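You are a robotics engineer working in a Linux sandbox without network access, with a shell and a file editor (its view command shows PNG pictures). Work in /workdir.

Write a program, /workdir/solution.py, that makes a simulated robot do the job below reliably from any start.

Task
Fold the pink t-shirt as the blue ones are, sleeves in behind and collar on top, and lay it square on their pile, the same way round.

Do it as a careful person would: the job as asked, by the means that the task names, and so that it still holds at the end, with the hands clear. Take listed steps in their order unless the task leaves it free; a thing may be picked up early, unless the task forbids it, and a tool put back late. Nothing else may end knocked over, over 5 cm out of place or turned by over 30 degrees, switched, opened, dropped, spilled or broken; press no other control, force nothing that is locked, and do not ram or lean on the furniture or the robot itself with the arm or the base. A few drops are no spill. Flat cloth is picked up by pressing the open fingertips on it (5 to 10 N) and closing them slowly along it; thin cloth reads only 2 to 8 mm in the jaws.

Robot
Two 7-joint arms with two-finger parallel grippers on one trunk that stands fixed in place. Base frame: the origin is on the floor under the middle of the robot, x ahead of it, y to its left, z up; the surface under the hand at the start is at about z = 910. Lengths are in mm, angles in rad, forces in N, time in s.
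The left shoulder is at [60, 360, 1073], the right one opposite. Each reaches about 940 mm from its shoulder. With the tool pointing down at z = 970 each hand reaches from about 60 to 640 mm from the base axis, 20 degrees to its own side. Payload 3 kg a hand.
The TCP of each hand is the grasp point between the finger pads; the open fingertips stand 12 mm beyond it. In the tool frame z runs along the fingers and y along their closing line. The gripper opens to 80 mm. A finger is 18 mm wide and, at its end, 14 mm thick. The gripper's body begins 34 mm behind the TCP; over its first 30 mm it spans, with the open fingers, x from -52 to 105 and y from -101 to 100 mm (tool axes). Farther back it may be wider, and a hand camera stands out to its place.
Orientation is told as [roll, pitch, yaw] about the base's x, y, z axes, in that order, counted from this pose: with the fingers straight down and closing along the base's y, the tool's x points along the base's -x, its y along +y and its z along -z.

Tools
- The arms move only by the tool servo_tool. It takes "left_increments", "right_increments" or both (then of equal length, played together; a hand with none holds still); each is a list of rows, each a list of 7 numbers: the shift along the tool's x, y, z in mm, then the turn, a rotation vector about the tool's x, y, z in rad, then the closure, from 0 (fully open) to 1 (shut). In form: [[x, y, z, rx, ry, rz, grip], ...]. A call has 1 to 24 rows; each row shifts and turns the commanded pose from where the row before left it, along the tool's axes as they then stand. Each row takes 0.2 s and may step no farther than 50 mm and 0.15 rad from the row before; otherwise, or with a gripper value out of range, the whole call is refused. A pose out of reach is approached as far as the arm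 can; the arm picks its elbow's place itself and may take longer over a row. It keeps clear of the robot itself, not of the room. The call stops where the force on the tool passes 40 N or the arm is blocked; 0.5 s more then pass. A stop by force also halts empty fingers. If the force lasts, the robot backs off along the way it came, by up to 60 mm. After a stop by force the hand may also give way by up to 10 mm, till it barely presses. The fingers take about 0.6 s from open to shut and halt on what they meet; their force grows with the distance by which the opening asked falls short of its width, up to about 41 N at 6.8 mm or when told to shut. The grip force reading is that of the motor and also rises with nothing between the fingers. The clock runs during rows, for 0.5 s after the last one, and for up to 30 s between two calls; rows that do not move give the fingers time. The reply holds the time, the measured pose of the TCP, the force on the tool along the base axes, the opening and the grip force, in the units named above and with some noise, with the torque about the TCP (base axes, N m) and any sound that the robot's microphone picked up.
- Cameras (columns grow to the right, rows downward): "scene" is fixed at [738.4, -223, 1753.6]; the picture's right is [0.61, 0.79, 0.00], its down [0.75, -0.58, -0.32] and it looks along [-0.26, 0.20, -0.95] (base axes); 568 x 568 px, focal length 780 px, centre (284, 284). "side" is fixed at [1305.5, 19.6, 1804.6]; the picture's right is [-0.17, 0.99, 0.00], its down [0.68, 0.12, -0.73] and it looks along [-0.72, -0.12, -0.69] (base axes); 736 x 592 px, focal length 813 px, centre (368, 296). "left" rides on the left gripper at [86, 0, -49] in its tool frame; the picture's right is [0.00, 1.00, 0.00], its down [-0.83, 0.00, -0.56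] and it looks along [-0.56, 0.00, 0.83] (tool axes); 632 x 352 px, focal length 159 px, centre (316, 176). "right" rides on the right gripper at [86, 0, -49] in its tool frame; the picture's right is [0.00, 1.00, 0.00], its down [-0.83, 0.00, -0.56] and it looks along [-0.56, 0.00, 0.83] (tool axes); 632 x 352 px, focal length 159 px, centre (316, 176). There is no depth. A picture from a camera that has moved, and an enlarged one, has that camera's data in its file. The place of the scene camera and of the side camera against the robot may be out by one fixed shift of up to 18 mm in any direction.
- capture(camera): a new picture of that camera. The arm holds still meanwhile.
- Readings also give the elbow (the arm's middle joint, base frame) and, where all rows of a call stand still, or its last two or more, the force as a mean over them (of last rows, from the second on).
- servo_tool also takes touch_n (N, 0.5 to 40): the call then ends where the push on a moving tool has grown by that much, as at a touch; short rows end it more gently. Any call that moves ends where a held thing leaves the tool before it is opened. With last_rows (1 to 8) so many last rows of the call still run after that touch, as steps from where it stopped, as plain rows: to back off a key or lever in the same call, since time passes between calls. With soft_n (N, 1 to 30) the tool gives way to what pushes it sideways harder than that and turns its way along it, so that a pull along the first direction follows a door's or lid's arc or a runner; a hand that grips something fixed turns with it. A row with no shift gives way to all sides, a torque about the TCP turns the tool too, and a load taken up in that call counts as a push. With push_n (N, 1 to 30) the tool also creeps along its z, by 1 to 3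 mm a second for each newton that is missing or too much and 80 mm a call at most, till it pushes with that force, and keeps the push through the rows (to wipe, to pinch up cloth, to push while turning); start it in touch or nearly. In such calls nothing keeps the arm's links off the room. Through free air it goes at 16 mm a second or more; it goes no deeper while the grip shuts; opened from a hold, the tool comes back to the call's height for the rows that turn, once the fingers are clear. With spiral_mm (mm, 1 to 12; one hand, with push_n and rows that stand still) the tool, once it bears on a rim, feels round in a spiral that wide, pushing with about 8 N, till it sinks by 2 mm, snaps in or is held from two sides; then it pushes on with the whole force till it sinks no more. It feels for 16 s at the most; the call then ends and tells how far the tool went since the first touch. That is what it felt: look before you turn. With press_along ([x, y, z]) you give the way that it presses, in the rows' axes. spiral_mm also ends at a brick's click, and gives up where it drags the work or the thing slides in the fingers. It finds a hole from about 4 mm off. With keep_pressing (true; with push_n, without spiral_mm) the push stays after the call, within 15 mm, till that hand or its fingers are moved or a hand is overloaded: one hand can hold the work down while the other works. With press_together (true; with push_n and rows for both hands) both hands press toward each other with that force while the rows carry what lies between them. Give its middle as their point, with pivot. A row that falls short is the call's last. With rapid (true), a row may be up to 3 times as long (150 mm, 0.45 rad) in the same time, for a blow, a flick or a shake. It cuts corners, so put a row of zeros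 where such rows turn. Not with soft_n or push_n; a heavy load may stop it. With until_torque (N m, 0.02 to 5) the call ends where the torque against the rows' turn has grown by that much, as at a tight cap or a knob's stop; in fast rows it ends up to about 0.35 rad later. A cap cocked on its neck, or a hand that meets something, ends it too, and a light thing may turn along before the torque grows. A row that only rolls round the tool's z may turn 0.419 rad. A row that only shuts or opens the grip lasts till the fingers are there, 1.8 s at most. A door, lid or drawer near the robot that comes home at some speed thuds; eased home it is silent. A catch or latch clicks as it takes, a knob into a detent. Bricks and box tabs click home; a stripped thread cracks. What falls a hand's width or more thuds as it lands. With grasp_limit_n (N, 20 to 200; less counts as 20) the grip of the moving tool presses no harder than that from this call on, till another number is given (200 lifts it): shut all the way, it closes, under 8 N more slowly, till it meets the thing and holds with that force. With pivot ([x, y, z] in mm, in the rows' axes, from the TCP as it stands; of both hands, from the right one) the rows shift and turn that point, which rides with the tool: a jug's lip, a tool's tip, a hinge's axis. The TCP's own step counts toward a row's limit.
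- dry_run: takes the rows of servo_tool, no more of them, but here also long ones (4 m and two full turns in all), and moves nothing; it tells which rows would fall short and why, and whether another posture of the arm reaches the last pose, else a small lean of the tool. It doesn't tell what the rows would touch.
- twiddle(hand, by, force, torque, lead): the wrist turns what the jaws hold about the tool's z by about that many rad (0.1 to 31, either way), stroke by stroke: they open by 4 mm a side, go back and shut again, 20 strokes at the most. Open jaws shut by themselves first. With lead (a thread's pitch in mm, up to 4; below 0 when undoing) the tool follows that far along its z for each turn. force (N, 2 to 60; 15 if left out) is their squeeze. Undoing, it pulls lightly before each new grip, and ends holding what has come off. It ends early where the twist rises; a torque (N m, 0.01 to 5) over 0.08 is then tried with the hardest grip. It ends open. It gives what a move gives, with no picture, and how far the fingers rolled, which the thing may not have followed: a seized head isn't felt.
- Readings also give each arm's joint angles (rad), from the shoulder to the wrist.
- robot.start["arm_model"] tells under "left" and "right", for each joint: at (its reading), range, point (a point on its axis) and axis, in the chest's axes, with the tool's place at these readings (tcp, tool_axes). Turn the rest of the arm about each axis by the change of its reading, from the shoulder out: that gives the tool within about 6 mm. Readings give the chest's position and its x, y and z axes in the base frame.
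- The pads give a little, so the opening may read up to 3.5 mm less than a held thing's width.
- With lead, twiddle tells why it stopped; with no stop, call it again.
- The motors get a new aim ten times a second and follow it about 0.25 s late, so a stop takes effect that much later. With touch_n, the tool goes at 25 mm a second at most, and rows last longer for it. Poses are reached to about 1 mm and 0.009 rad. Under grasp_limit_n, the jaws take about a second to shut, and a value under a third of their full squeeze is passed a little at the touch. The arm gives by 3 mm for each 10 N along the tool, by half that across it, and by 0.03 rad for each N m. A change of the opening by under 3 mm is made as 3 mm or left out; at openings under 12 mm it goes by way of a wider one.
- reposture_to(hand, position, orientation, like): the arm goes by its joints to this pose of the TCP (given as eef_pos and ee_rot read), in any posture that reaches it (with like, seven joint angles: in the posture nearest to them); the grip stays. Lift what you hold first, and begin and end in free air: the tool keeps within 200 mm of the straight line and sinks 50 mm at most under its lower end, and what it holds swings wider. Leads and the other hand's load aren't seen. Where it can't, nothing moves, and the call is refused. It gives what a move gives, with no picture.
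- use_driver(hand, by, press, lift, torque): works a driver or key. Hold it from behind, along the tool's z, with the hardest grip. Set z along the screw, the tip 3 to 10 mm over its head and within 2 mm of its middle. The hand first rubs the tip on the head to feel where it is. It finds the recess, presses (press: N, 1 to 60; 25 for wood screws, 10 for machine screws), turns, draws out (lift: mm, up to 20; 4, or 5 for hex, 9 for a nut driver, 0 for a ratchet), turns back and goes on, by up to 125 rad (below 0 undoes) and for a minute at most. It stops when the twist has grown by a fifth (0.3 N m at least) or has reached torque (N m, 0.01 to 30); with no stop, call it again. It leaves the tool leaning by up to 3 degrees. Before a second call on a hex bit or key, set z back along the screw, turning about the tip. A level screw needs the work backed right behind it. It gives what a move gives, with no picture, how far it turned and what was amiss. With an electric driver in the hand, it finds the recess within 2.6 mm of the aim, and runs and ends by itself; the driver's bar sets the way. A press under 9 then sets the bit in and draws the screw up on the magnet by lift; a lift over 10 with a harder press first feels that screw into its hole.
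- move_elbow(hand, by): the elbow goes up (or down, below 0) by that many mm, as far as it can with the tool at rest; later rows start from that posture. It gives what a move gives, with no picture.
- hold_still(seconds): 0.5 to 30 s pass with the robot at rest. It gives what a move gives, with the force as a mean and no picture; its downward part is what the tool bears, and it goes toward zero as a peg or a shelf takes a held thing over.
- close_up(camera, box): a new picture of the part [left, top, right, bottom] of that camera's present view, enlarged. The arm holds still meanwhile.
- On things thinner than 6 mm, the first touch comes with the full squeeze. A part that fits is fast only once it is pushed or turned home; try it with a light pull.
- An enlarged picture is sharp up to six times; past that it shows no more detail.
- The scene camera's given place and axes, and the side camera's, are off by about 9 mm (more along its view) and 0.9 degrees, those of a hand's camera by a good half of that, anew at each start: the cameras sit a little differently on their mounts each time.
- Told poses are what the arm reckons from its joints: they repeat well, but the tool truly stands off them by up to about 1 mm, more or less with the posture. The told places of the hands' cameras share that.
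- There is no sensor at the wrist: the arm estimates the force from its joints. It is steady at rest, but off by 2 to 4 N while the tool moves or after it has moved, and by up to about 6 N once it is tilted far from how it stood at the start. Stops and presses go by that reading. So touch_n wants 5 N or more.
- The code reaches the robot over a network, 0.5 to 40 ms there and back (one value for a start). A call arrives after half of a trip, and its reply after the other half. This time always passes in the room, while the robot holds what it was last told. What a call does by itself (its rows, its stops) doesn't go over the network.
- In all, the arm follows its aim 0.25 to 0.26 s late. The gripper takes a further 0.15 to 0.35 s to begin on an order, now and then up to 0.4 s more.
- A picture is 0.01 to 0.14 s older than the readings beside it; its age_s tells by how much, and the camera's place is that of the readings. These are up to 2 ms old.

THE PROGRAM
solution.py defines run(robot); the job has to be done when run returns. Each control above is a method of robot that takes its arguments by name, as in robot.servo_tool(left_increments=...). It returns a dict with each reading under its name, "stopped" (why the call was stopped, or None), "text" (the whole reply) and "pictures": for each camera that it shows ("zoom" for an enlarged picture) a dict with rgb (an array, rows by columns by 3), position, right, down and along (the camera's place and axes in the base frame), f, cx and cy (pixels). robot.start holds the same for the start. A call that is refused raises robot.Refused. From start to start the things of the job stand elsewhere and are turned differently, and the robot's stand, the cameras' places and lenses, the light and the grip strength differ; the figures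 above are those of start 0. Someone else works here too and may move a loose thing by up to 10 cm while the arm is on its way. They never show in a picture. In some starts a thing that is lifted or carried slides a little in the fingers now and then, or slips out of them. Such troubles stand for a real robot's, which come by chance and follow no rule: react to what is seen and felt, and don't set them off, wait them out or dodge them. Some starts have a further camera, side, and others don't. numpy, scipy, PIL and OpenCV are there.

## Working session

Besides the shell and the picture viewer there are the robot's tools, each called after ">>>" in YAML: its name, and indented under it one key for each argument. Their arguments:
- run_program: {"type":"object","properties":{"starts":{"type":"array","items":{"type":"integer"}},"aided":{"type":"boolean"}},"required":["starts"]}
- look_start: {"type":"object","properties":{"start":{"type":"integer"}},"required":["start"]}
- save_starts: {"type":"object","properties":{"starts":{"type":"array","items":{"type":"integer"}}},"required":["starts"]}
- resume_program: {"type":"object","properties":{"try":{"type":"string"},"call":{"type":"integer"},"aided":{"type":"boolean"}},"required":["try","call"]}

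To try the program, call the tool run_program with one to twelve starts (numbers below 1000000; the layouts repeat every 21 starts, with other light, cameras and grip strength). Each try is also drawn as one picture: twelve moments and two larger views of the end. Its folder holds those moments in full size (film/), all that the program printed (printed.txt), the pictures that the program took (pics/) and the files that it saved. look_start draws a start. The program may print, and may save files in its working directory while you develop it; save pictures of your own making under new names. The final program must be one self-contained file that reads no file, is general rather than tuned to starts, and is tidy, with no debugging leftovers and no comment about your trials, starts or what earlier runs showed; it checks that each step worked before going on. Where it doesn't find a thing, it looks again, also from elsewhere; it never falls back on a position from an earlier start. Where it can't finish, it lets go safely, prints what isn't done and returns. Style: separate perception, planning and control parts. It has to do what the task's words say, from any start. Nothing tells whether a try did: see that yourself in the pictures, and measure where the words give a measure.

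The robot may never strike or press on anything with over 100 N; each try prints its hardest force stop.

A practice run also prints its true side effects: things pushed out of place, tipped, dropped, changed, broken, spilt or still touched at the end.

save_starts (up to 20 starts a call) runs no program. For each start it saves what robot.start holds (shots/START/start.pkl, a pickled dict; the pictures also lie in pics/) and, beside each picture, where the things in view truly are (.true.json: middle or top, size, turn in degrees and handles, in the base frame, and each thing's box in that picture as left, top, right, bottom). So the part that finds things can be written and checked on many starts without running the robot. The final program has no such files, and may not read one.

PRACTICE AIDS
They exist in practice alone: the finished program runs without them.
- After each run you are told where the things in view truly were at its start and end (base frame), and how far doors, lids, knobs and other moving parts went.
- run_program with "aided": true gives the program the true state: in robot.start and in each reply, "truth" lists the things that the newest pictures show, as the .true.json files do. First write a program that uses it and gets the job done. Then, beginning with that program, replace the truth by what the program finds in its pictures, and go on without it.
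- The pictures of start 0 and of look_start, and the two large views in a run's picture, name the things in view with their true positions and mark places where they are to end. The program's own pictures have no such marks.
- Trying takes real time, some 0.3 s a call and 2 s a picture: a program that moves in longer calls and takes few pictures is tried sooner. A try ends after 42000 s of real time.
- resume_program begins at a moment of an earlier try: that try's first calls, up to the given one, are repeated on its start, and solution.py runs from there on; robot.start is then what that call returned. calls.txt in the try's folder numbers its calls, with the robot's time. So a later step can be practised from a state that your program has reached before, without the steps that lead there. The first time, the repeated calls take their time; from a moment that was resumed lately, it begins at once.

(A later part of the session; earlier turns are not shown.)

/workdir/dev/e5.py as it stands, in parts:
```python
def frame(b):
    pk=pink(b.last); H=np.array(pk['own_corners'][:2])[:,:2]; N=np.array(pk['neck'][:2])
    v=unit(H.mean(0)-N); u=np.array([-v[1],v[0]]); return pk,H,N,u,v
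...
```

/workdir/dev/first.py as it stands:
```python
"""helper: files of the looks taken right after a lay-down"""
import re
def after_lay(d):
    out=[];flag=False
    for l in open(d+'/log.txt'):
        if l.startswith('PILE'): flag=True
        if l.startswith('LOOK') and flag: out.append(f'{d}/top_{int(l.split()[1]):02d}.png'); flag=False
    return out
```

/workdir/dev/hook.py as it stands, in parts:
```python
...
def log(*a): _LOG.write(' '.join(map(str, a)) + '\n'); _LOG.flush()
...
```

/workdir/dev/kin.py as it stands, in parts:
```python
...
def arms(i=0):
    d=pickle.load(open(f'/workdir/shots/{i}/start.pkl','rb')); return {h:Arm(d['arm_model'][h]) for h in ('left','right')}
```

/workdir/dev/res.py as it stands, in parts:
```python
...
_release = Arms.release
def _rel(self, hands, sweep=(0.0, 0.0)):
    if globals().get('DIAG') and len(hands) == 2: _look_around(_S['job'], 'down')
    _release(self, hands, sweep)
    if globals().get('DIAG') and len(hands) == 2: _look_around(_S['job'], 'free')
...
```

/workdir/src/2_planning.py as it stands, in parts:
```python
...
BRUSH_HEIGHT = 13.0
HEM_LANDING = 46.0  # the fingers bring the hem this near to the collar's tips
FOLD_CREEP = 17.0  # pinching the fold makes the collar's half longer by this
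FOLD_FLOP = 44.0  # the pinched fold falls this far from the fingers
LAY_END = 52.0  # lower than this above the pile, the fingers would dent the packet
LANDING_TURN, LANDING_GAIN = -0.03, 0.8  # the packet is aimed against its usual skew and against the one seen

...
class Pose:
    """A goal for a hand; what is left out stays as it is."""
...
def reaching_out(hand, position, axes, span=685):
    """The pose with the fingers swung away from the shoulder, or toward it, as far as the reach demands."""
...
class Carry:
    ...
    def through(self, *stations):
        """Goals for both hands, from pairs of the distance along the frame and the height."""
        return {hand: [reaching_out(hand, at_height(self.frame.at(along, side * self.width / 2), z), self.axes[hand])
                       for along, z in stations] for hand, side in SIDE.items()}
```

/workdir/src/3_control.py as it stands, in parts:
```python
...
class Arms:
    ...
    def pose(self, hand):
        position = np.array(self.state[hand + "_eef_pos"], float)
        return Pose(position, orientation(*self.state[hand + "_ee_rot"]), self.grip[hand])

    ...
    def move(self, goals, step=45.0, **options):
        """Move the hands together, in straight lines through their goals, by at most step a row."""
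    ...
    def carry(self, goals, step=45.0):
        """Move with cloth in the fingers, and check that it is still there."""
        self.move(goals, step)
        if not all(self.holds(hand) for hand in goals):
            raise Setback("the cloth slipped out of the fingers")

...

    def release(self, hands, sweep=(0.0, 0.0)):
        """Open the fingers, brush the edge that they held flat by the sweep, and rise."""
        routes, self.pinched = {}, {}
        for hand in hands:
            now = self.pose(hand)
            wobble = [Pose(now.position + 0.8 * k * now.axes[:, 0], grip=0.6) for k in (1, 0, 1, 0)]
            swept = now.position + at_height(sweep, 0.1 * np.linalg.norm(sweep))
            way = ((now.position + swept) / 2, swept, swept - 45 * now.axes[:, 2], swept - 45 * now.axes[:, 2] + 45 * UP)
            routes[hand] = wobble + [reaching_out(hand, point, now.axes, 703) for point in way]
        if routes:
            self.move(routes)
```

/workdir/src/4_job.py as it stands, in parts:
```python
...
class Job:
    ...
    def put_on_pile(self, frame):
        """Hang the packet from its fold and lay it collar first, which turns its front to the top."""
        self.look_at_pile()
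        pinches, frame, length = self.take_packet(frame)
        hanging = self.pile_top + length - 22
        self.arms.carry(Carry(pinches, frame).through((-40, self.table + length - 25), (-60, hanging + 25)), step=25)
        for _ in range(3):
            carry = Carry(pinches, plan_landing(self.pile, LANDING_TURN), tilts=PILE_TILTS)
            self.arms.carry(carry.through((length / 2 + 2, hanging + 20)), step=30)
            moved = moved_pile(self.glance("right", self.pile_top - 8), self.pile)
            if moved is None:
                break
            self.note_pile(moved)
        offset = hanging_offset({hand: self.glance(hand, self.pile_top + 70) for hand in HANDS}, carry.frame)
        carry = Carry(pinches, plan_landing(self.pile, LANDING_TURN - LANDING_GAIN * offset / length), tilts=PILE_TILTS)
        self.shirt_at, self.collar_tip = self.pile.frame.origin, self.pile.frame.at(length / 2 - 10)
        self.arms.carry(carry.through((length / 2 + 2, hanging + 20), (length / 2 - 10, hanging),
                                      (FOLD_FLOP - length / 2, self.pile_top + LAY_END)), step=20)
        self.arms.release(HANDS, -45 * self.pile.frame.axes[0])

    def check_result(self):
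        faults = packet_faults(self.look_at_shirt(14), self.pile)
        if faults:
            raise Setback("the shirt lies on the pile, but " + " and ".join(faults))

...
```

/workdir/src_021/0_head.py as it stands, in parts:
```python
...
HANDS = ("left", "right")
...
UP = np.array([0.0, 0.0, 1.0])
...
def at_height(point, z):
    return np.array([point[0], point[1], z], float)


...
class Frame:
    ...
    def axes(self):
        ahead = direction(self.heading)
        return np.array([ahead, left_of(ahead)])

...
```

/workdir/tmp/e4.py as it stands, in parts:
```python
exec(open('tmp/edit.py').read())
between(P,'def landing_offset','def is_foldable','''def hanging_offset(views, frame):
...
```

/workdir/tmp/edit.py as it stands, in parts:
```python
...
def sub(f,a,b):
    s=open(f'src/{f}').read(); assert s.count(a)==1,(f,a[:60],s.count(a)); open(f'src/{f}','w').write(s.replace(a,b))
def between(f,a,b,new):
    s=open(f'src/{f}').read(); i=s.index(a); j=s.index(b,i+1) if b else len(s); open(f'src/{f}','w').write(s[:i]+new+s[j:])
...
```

>>> run_program:
  starts: [64,65,66,67,68,69,70,71,72,73,74,75]
  aided: true

```text
start 64: the program ran to its end; ended at 611 s after 360 calls; force stops 0; side effects: none; picture: runs/026_start64/film.png
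truly, at the start (base frame, mm): pink t-shirt middle [603.0, -62.0, 944.0], its own corners (two of the hem, then the upper outer ends) [[543.0, -40.0, 912.0], [598.0, -54.0, 911.0], [605.0, -163.0, 911.0], [585.0, 20.0, 911.0]], the middle of its top edge [682.0, -107.0, 911.0], 20% lying open; folded blue t-shirt middle [429.0, 201.0, 941.0], turned -96.0 degrees; folded blue t-shirt middle [439.0, 198.0, 920.0], turned -99.0 degrees
truly, at the end (base frame, mm): pink t-shirt middle [417.0, 198.0, 968.0], its own corners (two of the hem, then the upper outer ends) [[504.0, 216.0, 955.0], [478.0, 126.0, 959.0], [417.0, 178.0, 961.0], [487.0, 216.0, 978.0]], the middle of its top edge [536.0, 176.0, 953.0], 29% lying open; folded blue t-shirt middle [429.0, 201.0, 941.0], turned -96.0 degrees; folded blue t-shirt middle [439.0, 198.0, 920.0], turned -99.0 degrees

start 65: the program ran to its end; ended at 665 s after 414 calls; force stops 0; side effects: none; picture: runs/026_start65/film.png
truly, at the start (base frame, mm): pink t-shirt middle [658.0, -101.0, 944.0], its own corners (two of the hem, then the upper outer ends) [[595.0, -93.0, 912.0], [651.0, -94.0, 911.0], [682.0, -199.0, 911.0], [622.0, -25.0, 911.0]], the middle of its top edge [745.0, -128.0, 911.0], 20% lying open; folded blue t-shirt middle [424.0, 166.0, 941.0], turned -88.0 degrees; folded blue t-shirt middle [434.0, 171.0, 920.0], turned -91.0 degrees
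truly, at the end (base frame, mm): pink t-shirt middle [678.0, -130.0, 921.0], its own corners (two of the hem, then the upper outer ends) [[619.0, 89.0, 912.0], [632.0, 62.0, 920.0], [579.0, -254.0, 914.0], [610.0, -239.0, 914.0]], the middle of its top edge [820.0, -285.0, 926.0], 43% lying open; folded blue t-shirt middle [423.0, 164.0, 941.0], turned -90.0 degrees; folded blue t-shirt middle [433.0, 167.0, 920.0], turned -92.0 degrees

start 66: the program ran to its end; ended at 644 s after 374 calls; force stops 0; side effects: none; picture: runs/026_start66/film.png
truly, at the start (base frame, mm): pink t-shirt middle [691.0, -59.0, 944.0], its own corners (two of the hem, then the upper outer ends) [[628.0, -65.0, 912.0], [683.0, -54.0, 911.0], [737.0, -150.0, 911.0], [640.0, 7.0, 911.0]], the middle of its top edge [782.0, -66.0, 911.0], 20% lying open; folded blue t-shirt middle [461.0, 197.0, 941.0], turned -88.0 degrees; folded blue t-shirt middle [471.0, 202.0, 920.0], turned -91.0 degrees
truly, at the end (base frame, mm): pink t-shirt middle [528.0, -140.0, 916.0], its own corners (two of the hem, then the upper outer ends) [[687.0, -27.0, 931.0], [747.0, -108.0, 922.0], [557.0, -373.0, 912.0], [369.0, 15.0, 916.0]], the middle of its top edge [356.0, -232.0, 912.0], 80% lying open; folded blue t-shirt middle [477.0, 186.0, 941.0], turned -86.0 degrees; folded blue t-shirt middle [489.0, 193.0, 920.0], turned -88.0 degrees

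start 67: the program ran to its end; ended at 710 s after 463 calls; force stops 0; side effects: none; picture: runs/026_start67/film.png
truly, at the start (base frame, mm): pink t-shirt middle [570.0, -149.0, 944.0], its own corners (two of the hem, then the upper outer ends) [[507.0, -141.0, 912.0], [563.0, -142.0, 911.0], [594.0, -247.0, 911.0], [534.0, -73.0, 911.0]], the middle of its top edge [657.0, -176.0, 911.0], 20% lying open; folded blue t-shirt middle [501.0, 103.0, 941.0], turned -87.0 degrees; folded blue t-shirt middle [512.0, 108.0, 920.0], turned -90.0 degrees
truly, at the end (base frame, mm): pink t-shirt middle [476.0, -271.0, 916.0], its own corners (two of the hem, then the upper outer ends) [[619.0, -56.0, 927.0], [724.0, -320.0, 912.0], [489.0, -491.0, 922.0], [319.0, -133.0, 911.0]], the middle of its top edge [316.0, -362.0, 915.0], 86% lying open; folded blue t-shirt middle [495.0, 110.0, 941.0], turned -82.0 degrees; folded blue t-shirt middle [507.0, 120.0, 920.0], turned -85.0 degrees

start 68: the program ran to its end; ended at 711 s after 478 calls; force stops 0; side effects: none; picture: runs/026_start68/film.png
truly, at the start (base frame, mm): pink t-shirt middle [677.0, -55.0, 944.0], its own corners (two of the hem, then the upper outer ends) [[613.0, -61.0, 912.0], [668.0, -50.0, 911.0], [722.0, -145.0, 911.0], [625.0, 12.0, 911.0]], the middle of its top edge [767.0, -61.0, 911.0], 21% lying open; folded blue t-shirt middle [435.0, 192.0, 941.0], turned -87.0 degrees; folded blue t-shirt middle [446.0, 198.0, 920.0], turned -89.0 degrees
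truly, at the end (base frame, mm): pink t-shirt middle [512.0, -112.0, 915.0], its own corners (two of the hem, then the upper outer ends) [[762.0, -192.0, 912.0], [660.0, 75.0, 917.0], [393.0, 17.0, 911.0], [502.0, -316.0, 911.0]], the middle of its top edge [325.0, -172.0, 912.0], 90% lying open; folded blue t-shirt middle [436.0, 194.0, 941.0], turned -84.0 degrees; folded blue t-shirt middle [447.0, 202.0, 920.0], turned -87.0 degrees

start 69: the program ran to its end; ended at 644 s after 386 calls; force stops 0; side effects: none; picture: runs/026_start69/film.png
truly, at the start (base frame, mm): pink t-shirt middle [613.0, -85.0, 944.0], its own corners (two of the hem, then the upper outer ends) [[551.0, -74.0, 912.0], [607.0, -78.0, 911.0], [633.0, -184.0, 911.0], [582.0, -7.0, 911.0]], the middle of its top edge [699.0, -116.0, 911.0], 20% lying open; folded blue t-shirt middle [480.0, 158.0, 941.0], turned -88.0 degrees; folded blue t-shirt middle [490.0, 162.0, 920.0], turned -91.0 degrees
truly, at the end (base frame, mm): pink t-shirt middle [701.0, -133.0, 923.0], its own corners (two of the hem, then the upper outer ends) [[773.0, -266.0, 933.0], [729.0, -269.0, 912.0], [604.0, -219.0, 918.0], [706.0, 43.0, 940.0]], the middle of its top edge [622.0, 17.0, 912.0], 42% lying open; folded blue t-shirt middle [465.0, 141.0, 941.0], turned -97.0 degrees; folded blue t-shirt middle [475.0, 138.0, 920.0], turned -99.0 degrees

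start 70: the program ran to its end; ended at 491 s after 295 calls; force stops 0; side effects: none; picture: runs/026_start70/film.png
truly, at the start (base frame, mm): pink t-shirt middle [701.0, -110.0, 944.0], its own corners (two of the hem, then the upper outer ends) [[638.0, -120.0, 912.0], [693.0, -106.0, 911.0], [752.0, -197.0, 911.0], [645.0, -47.0, 911.0]], the middle of its top edge [792.0, -111.0, 911.0], 20% lying open; folded blue t-shirt middle [471.0, 148.0, 941.0], turned -85.0 degrees; folded blue t-shirt middle [483.0, 156.0, 920.0], turned -87.0 degrees
truly, at the end (base frame, mm): pink t-shirt middle [690.0, -103.0, 920.0], its own corners (two of the hem, then the upper outer ends) [[536.0, -200.0, 912.0], [580.0, 19.0, 928.0], [561.0, 18.0, 911.0], [874.0, -289.0, 920.0]], the middle of its top edge [756.0, -92.0, 936.0], 48% lying open; scrap cardboard sheet middle [1000.0, 0.0, 912.0], turned 94.0 degrees; folded blue t-shirt middle [464.0, 140.0, 941.0], turned -91.0 degrees; folded blue t-shirt middle [474.0, 143.0, 920.0], turned -93.0 degrees

start 71: the program ran to its end; ended at 673 s after 430 calls; force stops 0; side effects: none; picture: runs/026_start71/film.png
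truly, at the start (base frame, mm): pink t-shirt middle [681.0, -118.0, 944.0], its own corners (two of the hem, then the upper outer ends) [[621.0, -141.0, 912.0], [671.0, -116.0, 911.0], [748.0, -194.0, 911.0], [613.0, -68.0, 911.0]], the middle of its top edge [770.0, -101.0, 911.0], 20% lying open; folded blue t-shirt middle [542.0, 153.0, 941.0], turned -92.0 degrees; folded blue t-shirt middle [552.0, 155.0, 920.0], turned -95.0 degrees
truly, at the end (base frame, mm): pink t-shirt middle [589.0, -223.0, 916.0], its own corners (two of the hem, then the upper outer ends) [[661.0, -21.0, 929.0], [792.0, -274.0, 918.0], [598.0, -446.0, 924.0], [425.0, -88.0, 911.0]], the middle of its top edge [410.0, -311.0, 913.0], 80% lying open; folded blue t-shirt middle [542.0, 153.0, 941.0], turned -92.0 degrees; folded blue t-shirt middle [552.0, 155.0, 920.0], turned -95.0 degrees

start 72: the program ran to its end; ended at 649 s after 403 calls; force stops 0; side effects: none; picture: runs/026_start72/film.png
truly, at the start (base frame, mm): pink t-shirt middle [566.0, -47.0, 944.0], its own corners (two of the hem, then the upper outer ends) [[505.0, -26.0, 912.0], [560.0, -39.0, 911.0], [570.0, -148.0, 911.0], [546.0, 35.0, 911.0]], the middle of its top edge [645.0, -90.0, 911.0], 20% lying open; folded blue t-shirt middle [426.0, 185.0, 941.0], turned -82.0 degrees; folded blue t-shirt middle [438.0, 196.0, 920.0], turned -84.0 degrees
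truly, at the end (base frame, mm): pink t-shirt middle [513.0, -214.0, 928.0], its own corners (two of the hem, then the upper outer ends) [[443.0, -57.0, 920.0], [413.0, -67.0, 923.0], [565.0, -163.0, 911.0], [595.0, -186.0, 915.0]], the middle of its top edge [633.0, -386.0, 912.0], 33% lying open; folded blue t-shirt middle [419.0, 171.0, 941.0], turned -90.0 degrees; folded blue t-shirt middle [429.0, 175.0, 920.0], turned -92.0 degrees

start 73: the program ran to its end; ended at 485 s after 317 calls; force stops 0; side effects: none; picture: runs/026_start73/film.png
truly, at the start (base frame, mm): pink t-shirt middle [571.0, 45.0, 944.0], its own corners (two of the hem, then the upper outer ends) [[508.0, 38.0, 912.0], [563.0, 50.0, 911.0], [618.0, -45.0, 911.0], [519.0, 110.0, 911.0]], the middle of its top edge [662.0, 40.0, 911.0], 20% lying open; folded blue t-shirt middle [457.0, 301.0, 941.0], turned -93.0 degrees; folded blue t-shirt middle [467.0, 302.0, 920.0], turned -95.0 degrees
truly, at the end (base frame, mm): pink t-shirt middle [428.0, 293.0, 967.0], its own corners (two of the hem, then the upper outer ends) [[525.0, 343.0, 953.0], [490.0, 218.0, 956.0], [449.0, 326.0, 961.0], [476.0, 262.0, 963.0]], the middle of its top edge [546.0, 275.0, 953.0], 29% lying open; folded blue t-shirt middle [453.0, 294.0, 941.0], turned -97.0 degrees; folded blue t-shirt middle [463.0, 290.0, 920.0], turned -100.0 degrees

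start 74: the program ran to its end; ended at 481 s after 300 calls; force stops 0; side effects: none; picture: runs/026_start74/film.png
truly, at the start (base frame, mm): pink t-shirt middle [667.0, 33.0, 944.0], its own corners (two of the hem, then the upper outer ends) [[607.0, 56.0, 912.0], [662.0, 41.0, 911.0], [667.0, -68.0, 911.0], [651.0, 115.0, 911.0]], the middle of its top edge [745.0, -14.0, 911.0], 20% lying open; folded blue t-shirt middle [407.0, 303.0, 941.0], turned -89.0 degrees; folded blue t-shirt middle [417.0, 307.0, 920.0], turned -91.0 degrees
truly, at the end (base frame, mm): pink t-shirt middle [377.0, 309.0, 967.0], its own corners (two of the hem, then the upper outer ends) [[456.0, 340.0, 957.0], [458.0, 244.0, 953.0], [396.0, 348.0, 962.0], [409.0, 295.0, 981.0]], the middle of its top edge [496.0, 318.0, 953.0], 29% lying open; folded blue t-shirt middle [402.0, 313.0, 941.0], turned -84.0 degrees; folded blue t-shirt middle [414.0, 321.0, 920.0], turned -87.0 degrees

start 75: the program ran to its end; ended at 581 s after 377 calls; force stops 0; side effects: none; picture: runs/026_start75/film.png
truly, at the start (base frame, mm): pink t-shirt middle [700.0, -55.0, 944.0], its own corners (two of the hem, then the upper outer ends) [[637.0, -44.0, 912.0], [694.0, -48.0, 911.0], [720.0, -154.0, 911.0], [668.0, 23.0, 911.0]], the middle of its top edge [786.0, -85.0, 911.0], 20% lying open; folded blue t-shirt middle [468.0, 182.0, 941.0], turned -89.0 degrees; folded blue t-shirt middle [478.0, 186.0, 920.0], turned -91.0 degrees
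truly, at the end (base frame, mm): pink t-shirt middle [449.0, 182.0, 969.0], its own corners (two of the hem, then the upper outer ends) [[537.0, 211.0, 967.0], [520.0, 141.0, 961.0], [466.0, 201.0, 961.0], [470.0, 242.0, 982.0]], the middle of its top edge [572.0, 178.0, 953.0], 28% lying open; folded blue t-shirt middle [468.0, 182.0, 941.0], turned -89.0 degrees; folded blue t-shirt middle [478.0, 186.0, 920.0], turned -91.0 degrees
```

```bash
cd /workdir && cat > dev/steps.sh <<'E'
#!/bin/sh
for d in runs/$1_start*; do printf "%s: " ${d#runs/}; grep -E "^(LOOK|STEP|SETBACK|RESULT|Traceback)" $d/log.txt | awk '{ if ($1=="LOOK") printf "%s%s ", $2, ($12=="True"?"F":""); else if ($1=="STEP") printf "%s ", substr($2,1,2); else printf "[%s] ", substr($0,index($0,$2),62)}'; echo; done
E
chmod +x dev/steps.sh; dev/steps.sh 026; python3 dev/fin.py 026; python3 dev/end.py 026 6 1.2
```

```text
026_start64: 1 pu 2 sh 3 he 4F 5 6 7 8 [good] [Starting over: FORCED.] 9 ha 10 si 11 si 12 he 13 cr 14 he 15 he 16 sh 17 he 18F 19 20 21 22 [good] [The pink t-shirt is folded and lies on the pile.] 
026_start65: 1 pu 2 sh 3 sh 4 he 5F 6 7 8 [Starting over: the sides do not lie straight.] 9 ha 10 si 11 si 12 sh 13 he 14 cr 15 he 16 he 17 he 18 sh 19 he 20F 21 22 23 24 [good] [Starting over: FORCED.] 25 ha 26 si [Not done: wall cap.] 
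026_start66: 1 pu 2 sh 3 sh 4 he 5F 6 7 8 9 [good] [Starting over: FORCED.] 10 ha 11 pu 12 pu 13 ha 14 si 15 he 16 ha 17 si 18 si 19 si 20 ha 21 si 22 sh 23 sh 24F [Not done: wall cap.] 
026_start67: 1 pu 2 sh 3 sh 4 he 5 sh 6 sh 7 he 8F 9 10 11 12 13 [good] [Starting over: FORCED.] 14 ha 15 si 16 si 17 si 18 he 19 sh 20F 21 22 [Looking again: a move fell short.] 23 [Looking again: a move fell short.] 24 25 26 27 28 [the shirt lies on the pile, but it is not square on the pile a] [Starting over: the shirt lies on the pile, but it is not squar] 29 ha 30 si 31 he 32 sh [Not done: wall cap.] 
026_start68: 1 pu 2 sh 3 sh 4 he 5F 6 7 8 [Looking again: the fingers hold only the top layer.] 9 10 11 [Looking again: the fingers hold only the top layer.] 12 13 14 [good] [Starting over: FORCED.] 15 ha 16 si 17 si 18 ha 19 si 20 sh 21 he 22 he 23 si 24 ha 25 si 26 he 27 si 28 he 29 ha 30 si 31 sh 32 sh 33 he [Not done: wall cap.] 
026_start69: 1 pu 2 sh 3 he 4F 5 6 7 8 9 [good] [Starting over: FORCED.] 10 ha [Looking again: the fingers closed on nothing.] 11 ha 12 ha 13 si 14 he 15 cr 16 si 17 ha 18 ha 19 si 20 ha 21 si 22 he 23 si 24 ha 25 si [Not done: wall cap.] 
026_start70: 1 pu 2 sh 3 sh 4 he 5F 6 7 8 9 [the shirt lies on the pile, but its size is not that of the ot] [Starting over: the shirt lies on the pile, but its size is not] 10 ha 11 si 12 si 13 si 14 he 15 ha 16 si 17 si 18 ha [Looking again: a move fell short.] [Starting over: a move fell short.] [Starting over: a move fell short.] [Not done: a move fell short.] [The hands could not be moved clear: a move fell short.] 
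026_start71: 1 pu 2 sh 3 sh 4 he 5F 6 7 8 9 [the shirt lies on the pile, but it is creased] [Starting over: the shirt lies on the pile, but it is creased.] 10 ha 11 si 12 he 13 si 14 he 15 sh 16 he 17 si 18 he 19 si 20 sh 21 he 22 cr 23 he 24 he 25 he 26 si 27 he [Not done: wall cap.] 
026_start72: 1 pu 2 sh 3 he 4F 5 6 7 8 9 [good] [Starting over: FORCED.] 10 ha 11 si 12 si 13 si 14 he 15 he 16 he 17 si 18 he 19 sh 20F 21 22 23 24 [the shirt lies on the pile, but it is not square on the pile] [Starting over: the shirt lies on the pile, but it is not squar] 25 ha [Not done: wall cap.] 
026_start73: 1 pu 2 sh 3 he 4F 5 6 7 8 [good] [Starting over: FORCED.] 9 ha 10 si 11 si 12 he 13 he 14 sh 15F 16 17 18 19 [good] [The pink t-shirt is folded and lies on the pile.] 
026_start74: 1 pu 2 sh 3 he 4F 5 6 [Looking again: the fingers hold only the top layer.] 7 8 9 10 [the shirt lies on the pile, but it is not square on the pile a] [Starting over: the shirt lies on the pile, but it is not squar] 11 ha 12 si 13 si 14 sh 15F 16 17 18 19 [good] [The pink t-shirt is folded and lies on the pile.] 
026_start75: 1 pu 2 sh 3 sh 4 he 5F 6 7 8 9 [good] [Starting over: FORCED.] 10 ha 11 si 12 si 13 si 14 ha 15 si 16 he 17 sh 18F 19 20 21 22 23 [good] [The pink t-shirt is folded and lies on the pile.] 
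026s64 223x182 off [-11  -3] -2deg pile [-1  1] out 4 fill 0.96 fl [-139   -1] cr 0.001 993.0 []
026s64 236x194 off [ 3 -6] -2deg pile [-1  1] out 8 fill 0.94 fl [-148   -2] cr 0.001 991.0 []
026s65 224x192 off [-14  -3] -2deg pile [-1 -1] out 4 fill 0.95 fl [-148   -5] cr 0.001 987.0 []
026s66 229x186 off [-2 -4] -3deg pile [0 0] out 5 fill 0.94 fl [-139    8] cr 0.006 996.0 []
026s67 239x187 off [-8 -2] -1deg pile [1 0] out 4 fill 0.94 fl [-144    2] cr 0.006 1000.0 []
026s67 240x201 off [-11   1] 4deg pile [ 1 -1] out 20 fill 0.91 fl [-144   12] cr 0.025 995.0 ['it is not sq', 'a part stick']
026s68 229x186 off [-10  -2] -1deg pile [0 0] out 7 fill 0.95 fl [-135    3] cr 0.021 997.0 []
026s69 228x186 off [-17   4] -1deg pile [-1 -1] out 9 fill 0.92 fl [-143   -7] cr 0.020 1000.0 []
026s70 254x204 off [-9 -3] -1deg pile [-1  0] out 9 fill 0.86 fl [-152   12] cr 0.022 992.0 ['its size is ']
026s71 226x188 off [-10  -5] -0deg pile [2 0] out 6 fill 0.95 fl [-136    3] cr 0.027 995.0 ['it is crease']
026s72 239x188 off [ 0 -1] -3deg pile [-1 -1] out 7 fill 0.95 fl [-152    5] cr 0.000 990.0 []
026s72 234x188 off [-25  -4] -2deg pile [-1 -1] out 5 fill 0.92 fl [-155   -1] cr 0.001 998.0 ['it is not sq']
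026s73 235x184 off [-5 -5] -2deg pile [-1 -1] out 3 fill 0.94 fl [-144   -2] cr 0.015 991.0 []
026s73 238x193 off [-10  -4] -1deg pile [-1  0] out 6 fill 0.93 fl [-149    1] cr 0.017 996.0 []
026s74 238x168 off [-24   9] -0deg pile [-1 -1] out 16 fill 0.93 fl [-148    5] cr 0.033 1001.0 ['it is not sq', 'a part stick', 'it is crease']
026s74 236x190 off [-11   2] -1deg pile [-2 -1] out 9 fill 0.94 fl [-151    1] cr 0.013 999.0 []
026s75 229x193 off [-4 -4] -3deg pile [ 0 -1] out 9 fill 0.92 fl [-143    8] cr 0.024 996.0 []
026s75 234x190 off [-2 -2] -1deg pile [0 0] out 2 fill 0.94 fl [-153   -1] cr 0.002 995.0 []
```

View /workdir/tmp/a.png

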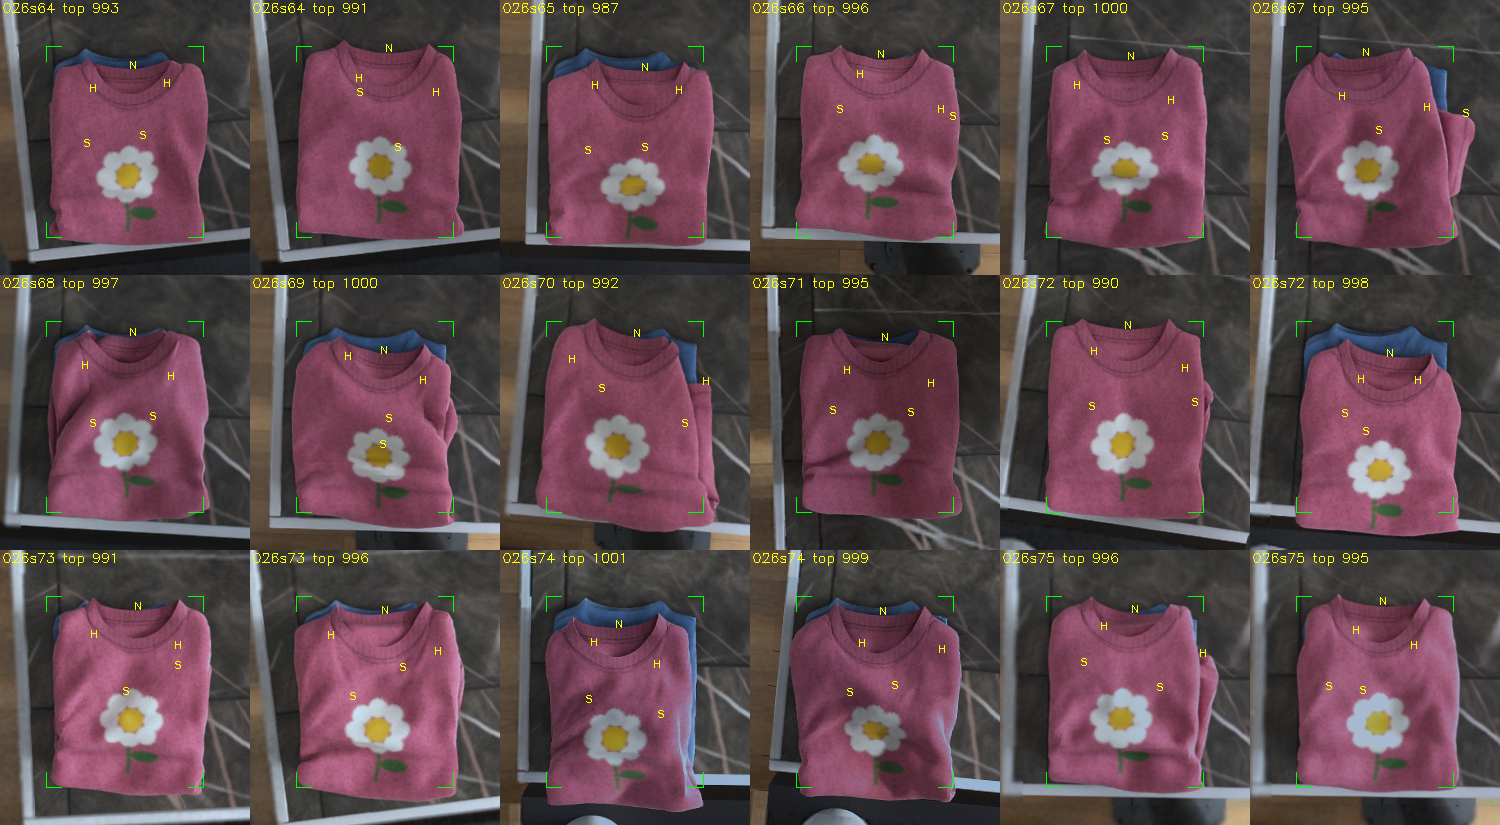

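```bash
cd /workdir; f(){ for k in $(seq $2 $3); do printf "runs/026_start$1/top_%02d.png " $k; done; }; python3 dev/seq.py 150 10 640 $(f 66 11 20) $(f 68 16 25) $(f 69 13 22) $(f 70 11 18) - - $(f 71 11 20) $(f 75 11 18) - - $(f 72 11 20) $(f 64 10 18)
```

```text
(no output)
```

View /workdir/tmp/a.png

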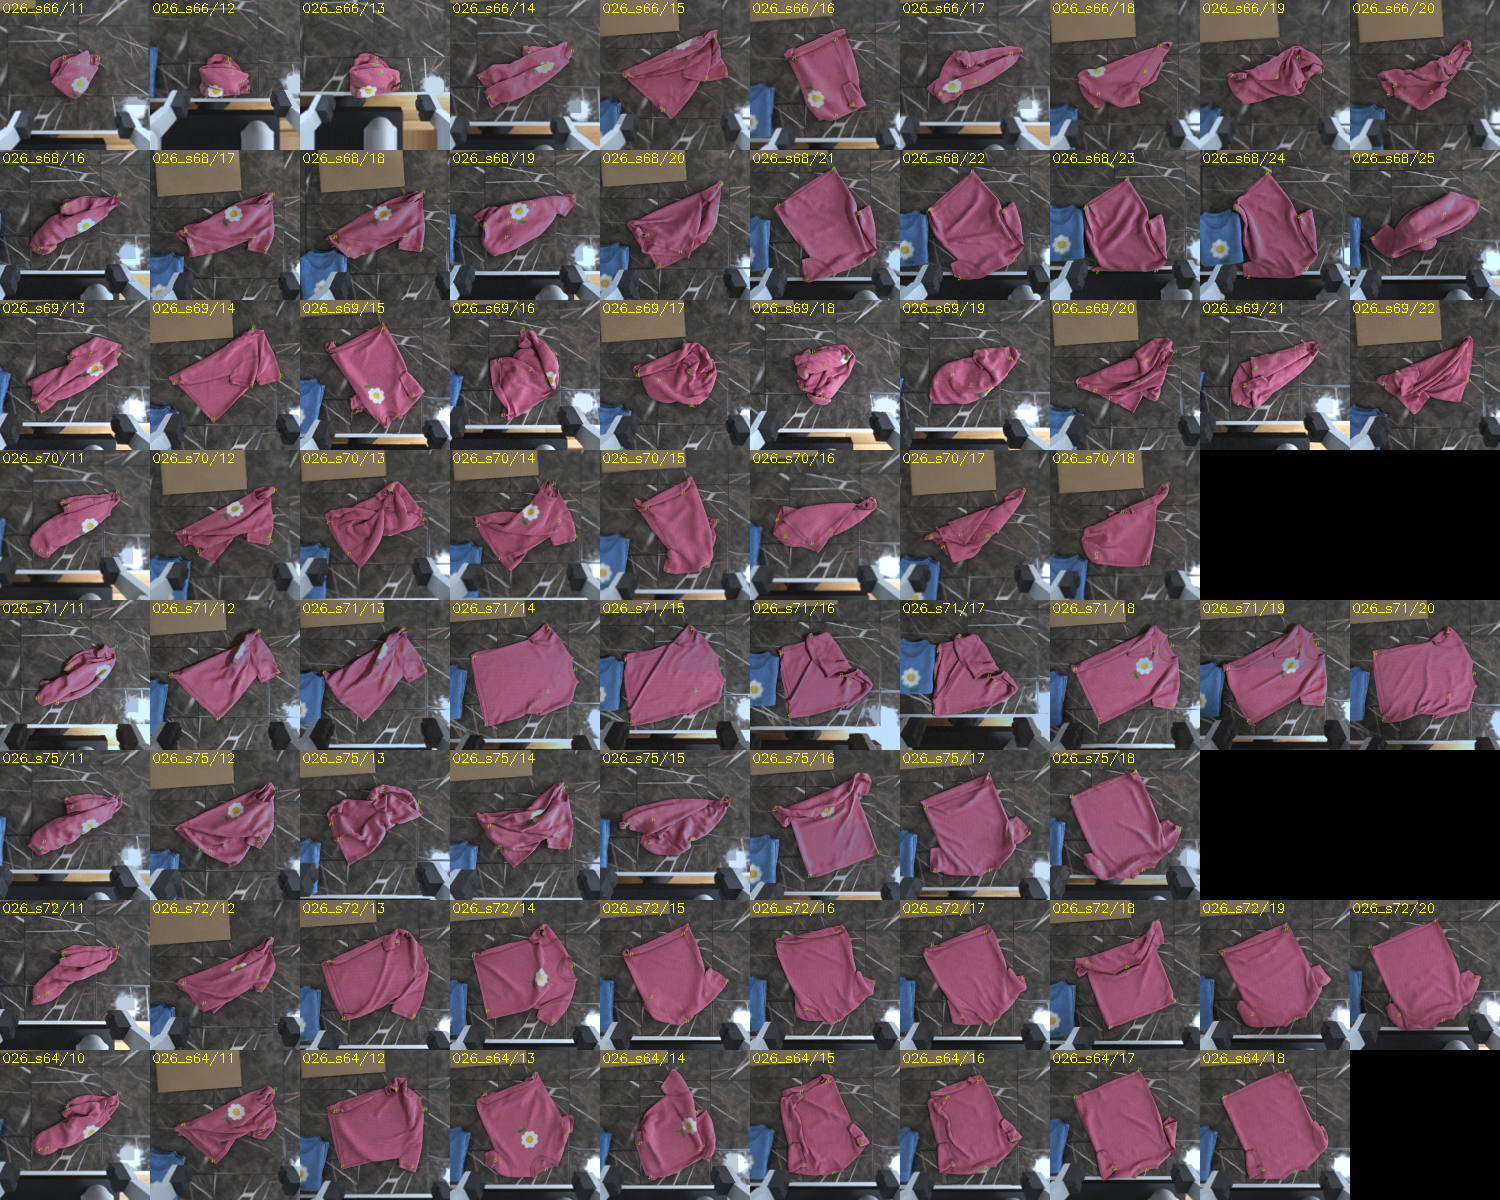

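```bash
cd /workdir && tail -16 runs/026_start70/log.txt | cut -c1-420; echo; grep -B1 -A1 "fell short" runs/026_start67/log.txt | cut -c1-400 | head -5; echo; awk '/^LOOK 12/{f=1} /^LOOK 22/{f=0} f' runs/026_start71/log.txt | grep -E "STEP|pinch\]|drag" | awk '/STEP/{printf "\n%s ", $2} /pinch\]/{p=$0} /drag\/carry/{match(p,/\|l.*/); print "FETCH", substr(p,RSTART,110)}' | cut -c1-150; grep ROOM runs/026_start71/log.txt | cut -c1-420
python3 - <<'E'
exec(open('tmp/edit.py').read())
between(J,'        self.arms.carry(carry.through((length / 2 + 2, hanging + 20), (length / 2 - 10','    def check_result','''        self.arms.carry(carry.through((length / 2 + 12, hanging + 20), (length / 2, hanging),
                                      (FOLD_FLOP - length / 2, self.pile_top + LAY_END)), step=20)
        self.arms.release(HANDS, -LAY_SWEEP * self.pile.frame.axes[0], -LAY_DRIFT * self.pile.frame.axes[0])

''')
sub(J,'self.arms.carry(carry.through((length / 2 + 2, hanging + 20)), step=30)','self.arms.carry(carry.through((length / 2 + 12, hanging + 20)), step=30)')
between(L,'LAY_END = 52.0','LANDING_TURN','LAY_END, LAY_SWEEP, LAY_DRIFT = 35.0, 30.0, 13.0\n')
sub(L,'HEM_LANDING = 46.0','HEM_LANDING = 52.0')
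between(C,'    def release(','','''    def release(self, hands, sweep=(0.0, 0.0), drift=(0.0, 0.0)):
        """Open the fingers while the hands drift, brush the edge that they held flat by the sweep, and rise."""
        routes, self.pinched = {}, {}
        for hand in hands:
            now = self.pose(hand)
            opening = [Pose(now.position + at_height(drift, 0) * share + 0.8 * (k % 2) * now.axes[:, 0], grip=0.6)
                       for k, share in enumerate((0.3, 0.8, 1, 1), 1)]
            start = opening[-1].position
            swept = start + at_height(sweep, 0.1 * np.linalg.norm(sweep))
            way = ((start + swept) / 2, swept, swept - 45 * now.axes[:, 2], swept - 45 * now.axes[:, 2] + 45 * UP)
            routes[hand] = opening + [reaching_out(hand, point, now.axes, 703) for point in way]
        if routes:
            self.move(routes)
''')
E
sed -i 's/def _rel(self, hands, sweep=(0.0, 0.0)):/def _rel(self, hands, *a):/; s/_release(self, hands, sweep)/_release(self, hands, *a)/' dev/res.py
python3 dev/mkres.py "{'all':dict()}"; tail -c 300 src/3_control.py
```

```text
STILL True 0.98 0.0
286[take/pinch] t=477.7 w=7745  |l [430, 341, 1250] F[1, 2, -1] 32.4 |r [864, -287, 961] F[0, 1, -2] 51.9 ['right hand out of reach, approached as far as the arm can: row 3 (row 3: the arm is stretched; short by 11.0 mm and 0.017 rad)']
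287[take/pinch] t=478.8 w=7759  |l [429, 341, 1250] F[1, 2, -1] 32.4 |r [864, -285, 952] F[1, 1, -1] 51.9 
288[take/pinch] t=480.9 w=7794  |l [430, 341, 1250] F[1, 2, -1] 32.4 |r [853, -280, 950] F[0, 1, -1] 12.9 ['right hand out of reach, approached as far as the arm can: row 6 (row 6: joint 4 at its end (1 is at the shoulder); short by 2.0 mm and 0.0 rad)']
289[hang/draw_out] t=482.9 w=7825  |l [430, 340, 1250] F[1, 2, 0] 32.4 |r [853, -280, 949] F[0, 1, -1] 0.0 ['right hand out of reach, approached as far as the arm can: row 1 (row 1: joint 4 at its end (1 is at the shoulder); short by 15.0 mm and 0.07 rad)']
290[draw_out/carry] t=483.7 w=7838  |l [430, 340, 1250] F[2, 2, -1] 32.4 |r [856, -280, 960] F[0, 1, -1] 0.0 ['right hand out of reach, approached as far as the arm can: row 1 (row 1: joint 4 at its end (1 is at the shoulder); short by 31.0 mm and 0.087 rad)']
SETBACK Looking again: a move fell short.
291[let_go/release] t=486.5 w=7844  |l [430, 340, 1250] F[2, 2, -1] 32.4 |r [858, -293, 1047] F[0, 0, -2] 32.1 
292[look_at_shirt/look] t=487.7 w=7845  |l [430, 340, 1250] F[2, 2, -1] 32.4 |r [854, -292, 1052] F[0, 0, -1] 39.0 ['right hand out of reach, approached as far as the arm can: row 1 (row 1: joint 4 at its end (1 is at the shoulder); short by 58.0 mm and 0.262 rad)']
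SETBACK Starting over: a move fell short.
293[look_at_shirt/look] t=489.1 w=7848  |l [430, 340, 1250] F[2, 2, -1] 32.4 |r [854, -291, 1054] F[0, 1, -1] 80.1 ['right hand out of reach, approached as far as the arm can: row 1 (row 1: joint 4 at its end (1 is at the shoulder); short by 62.0 mm and 0.279 rad)']
SETBACK Starting over: a move fell short.
294[look_at_shirt/look] t=489.9 w=7849  |l [430, 340, 1250] F[2, 2, -1] 32.4 |r [853, -290, 1056] F[0, 0, -1] 80.1 ['right hand out of reach, approached as far as the arm can: row 1 (row 1: joint 4 at its end (1 is at the shoulder); short by 62.0 mm and 0.279 rad)']
SETBACK Not done: a move fell short.
295[_run_code/stand_clear] t=491.2 w=7852  |l [430, 340, 1250] F[2, 2, -1] 32.4 |r [852, -291, 1057] F[0, 0, -1] 75.9 ['right hand out of reach, approached as far as the arm can: row 1 (row 1: joint 4 at its end (1 is at the shoulder); short by 41.0 mm and 0.035 rad)']
SETBACK The hands could not be moved clear: a move fell short.

329[brush_in/hover] t=506.6 w=7062  |l [380, -165, 1084] F[0, 0, 0] 49.5 |r [430, -534, 1249] F[-1, 2, 1] 32.1 ['left hand out of reach, approached as far as the arm can: row 1 (row 1: joint 7 at its end (1 is at the shoulder); short by 30.0 mm and 0.087 rad)']
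SETBACK Looking again: a move fell short.
330[look_at_shirt/look] t=509.6 w=7068  |l [428, 341, 1248] F[-2, 0, 0] 33.6 |r [453, -285, 1293] F[2, 0, -1] 80.1 
--
335[brush_in/hover] t=514.6 w=7080  |l [386, -163, 1081] F[-1, -1, 0] 49.5 |r [431, -532, 1250] F[0, 0, 1] 31.5 ['left hand out of reach, approached as far as the arm can: row 1 (row 1: joint 7 at its end (1 is at the shoulder); short by 28.0 mm and 0.087 rad)']


hem FETCH |l [430, 340, 1250] F[0, 0, -1] 31.4 |r [607, -27, 924] F[-1, 1, 8] 2.9 

side 
hem FETCH |l [430, 340, 1250] F[3, 2, 2] 32.3 |r [447, -15, 924] F[-1, 0, 7] 1.9 

shoulders FETCH |l [430, 339, 1250] F[-1, 0, 0] 32.3 |r [744, -255, 924] F[-2, 0, 7] 2.6 

hem FETCH |l [430, 346, 1250] F[1, 1, 0] 32.3 |r [414, 15, 924] F[0, 0, 8] 3.5 

side 
hem FETCH |l [430, 341, 1250] F[0, -1, 1] 32.3 |r [560, -24, 925] F[-2, -2, 8] 5.1 

side 
shoulders FETCH |l [431, 340, 1250] F[0, -1, 2] 32.6 |r [691, -358, 925] F[-4, 0, 7] 2.9 

hem 
ROOM 911.202112256033 954.202112256033 Packet(frame=Frame(origin=array([539.53875448, 153.82660198]), heading=np.float64(-0.03840531780230624)), length=np.float64(220.44959254746863), width=180.5, flower=array([-4.38915067e+01, -5.68912061e-03])) edge Frame(origin=array([332.93465928,  66.94534501]), heading=np.float64(0.009999999999999953)) place Frame(origin=array([ 378.60195159, -299.56165989]), heading=np.float64
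{'021_start53': 146, '021_start58': 115, '021_start48': 104, '021_start47': 126, '021_start49': 124, '021_start52': 132}
ht(sweep, 0.1 * np.linalg.norm(sweep))
            way = ((start + swept) / 2, swept, swept - 45 * now.axes[:, 2], swept - 45 * now.axes[:, 2] + 45 * UP)
            routes[hand] = opening + [reaching_out(hand, point, now.axes, 703) for point in way]
        if routes:
            self.move(routes)
```

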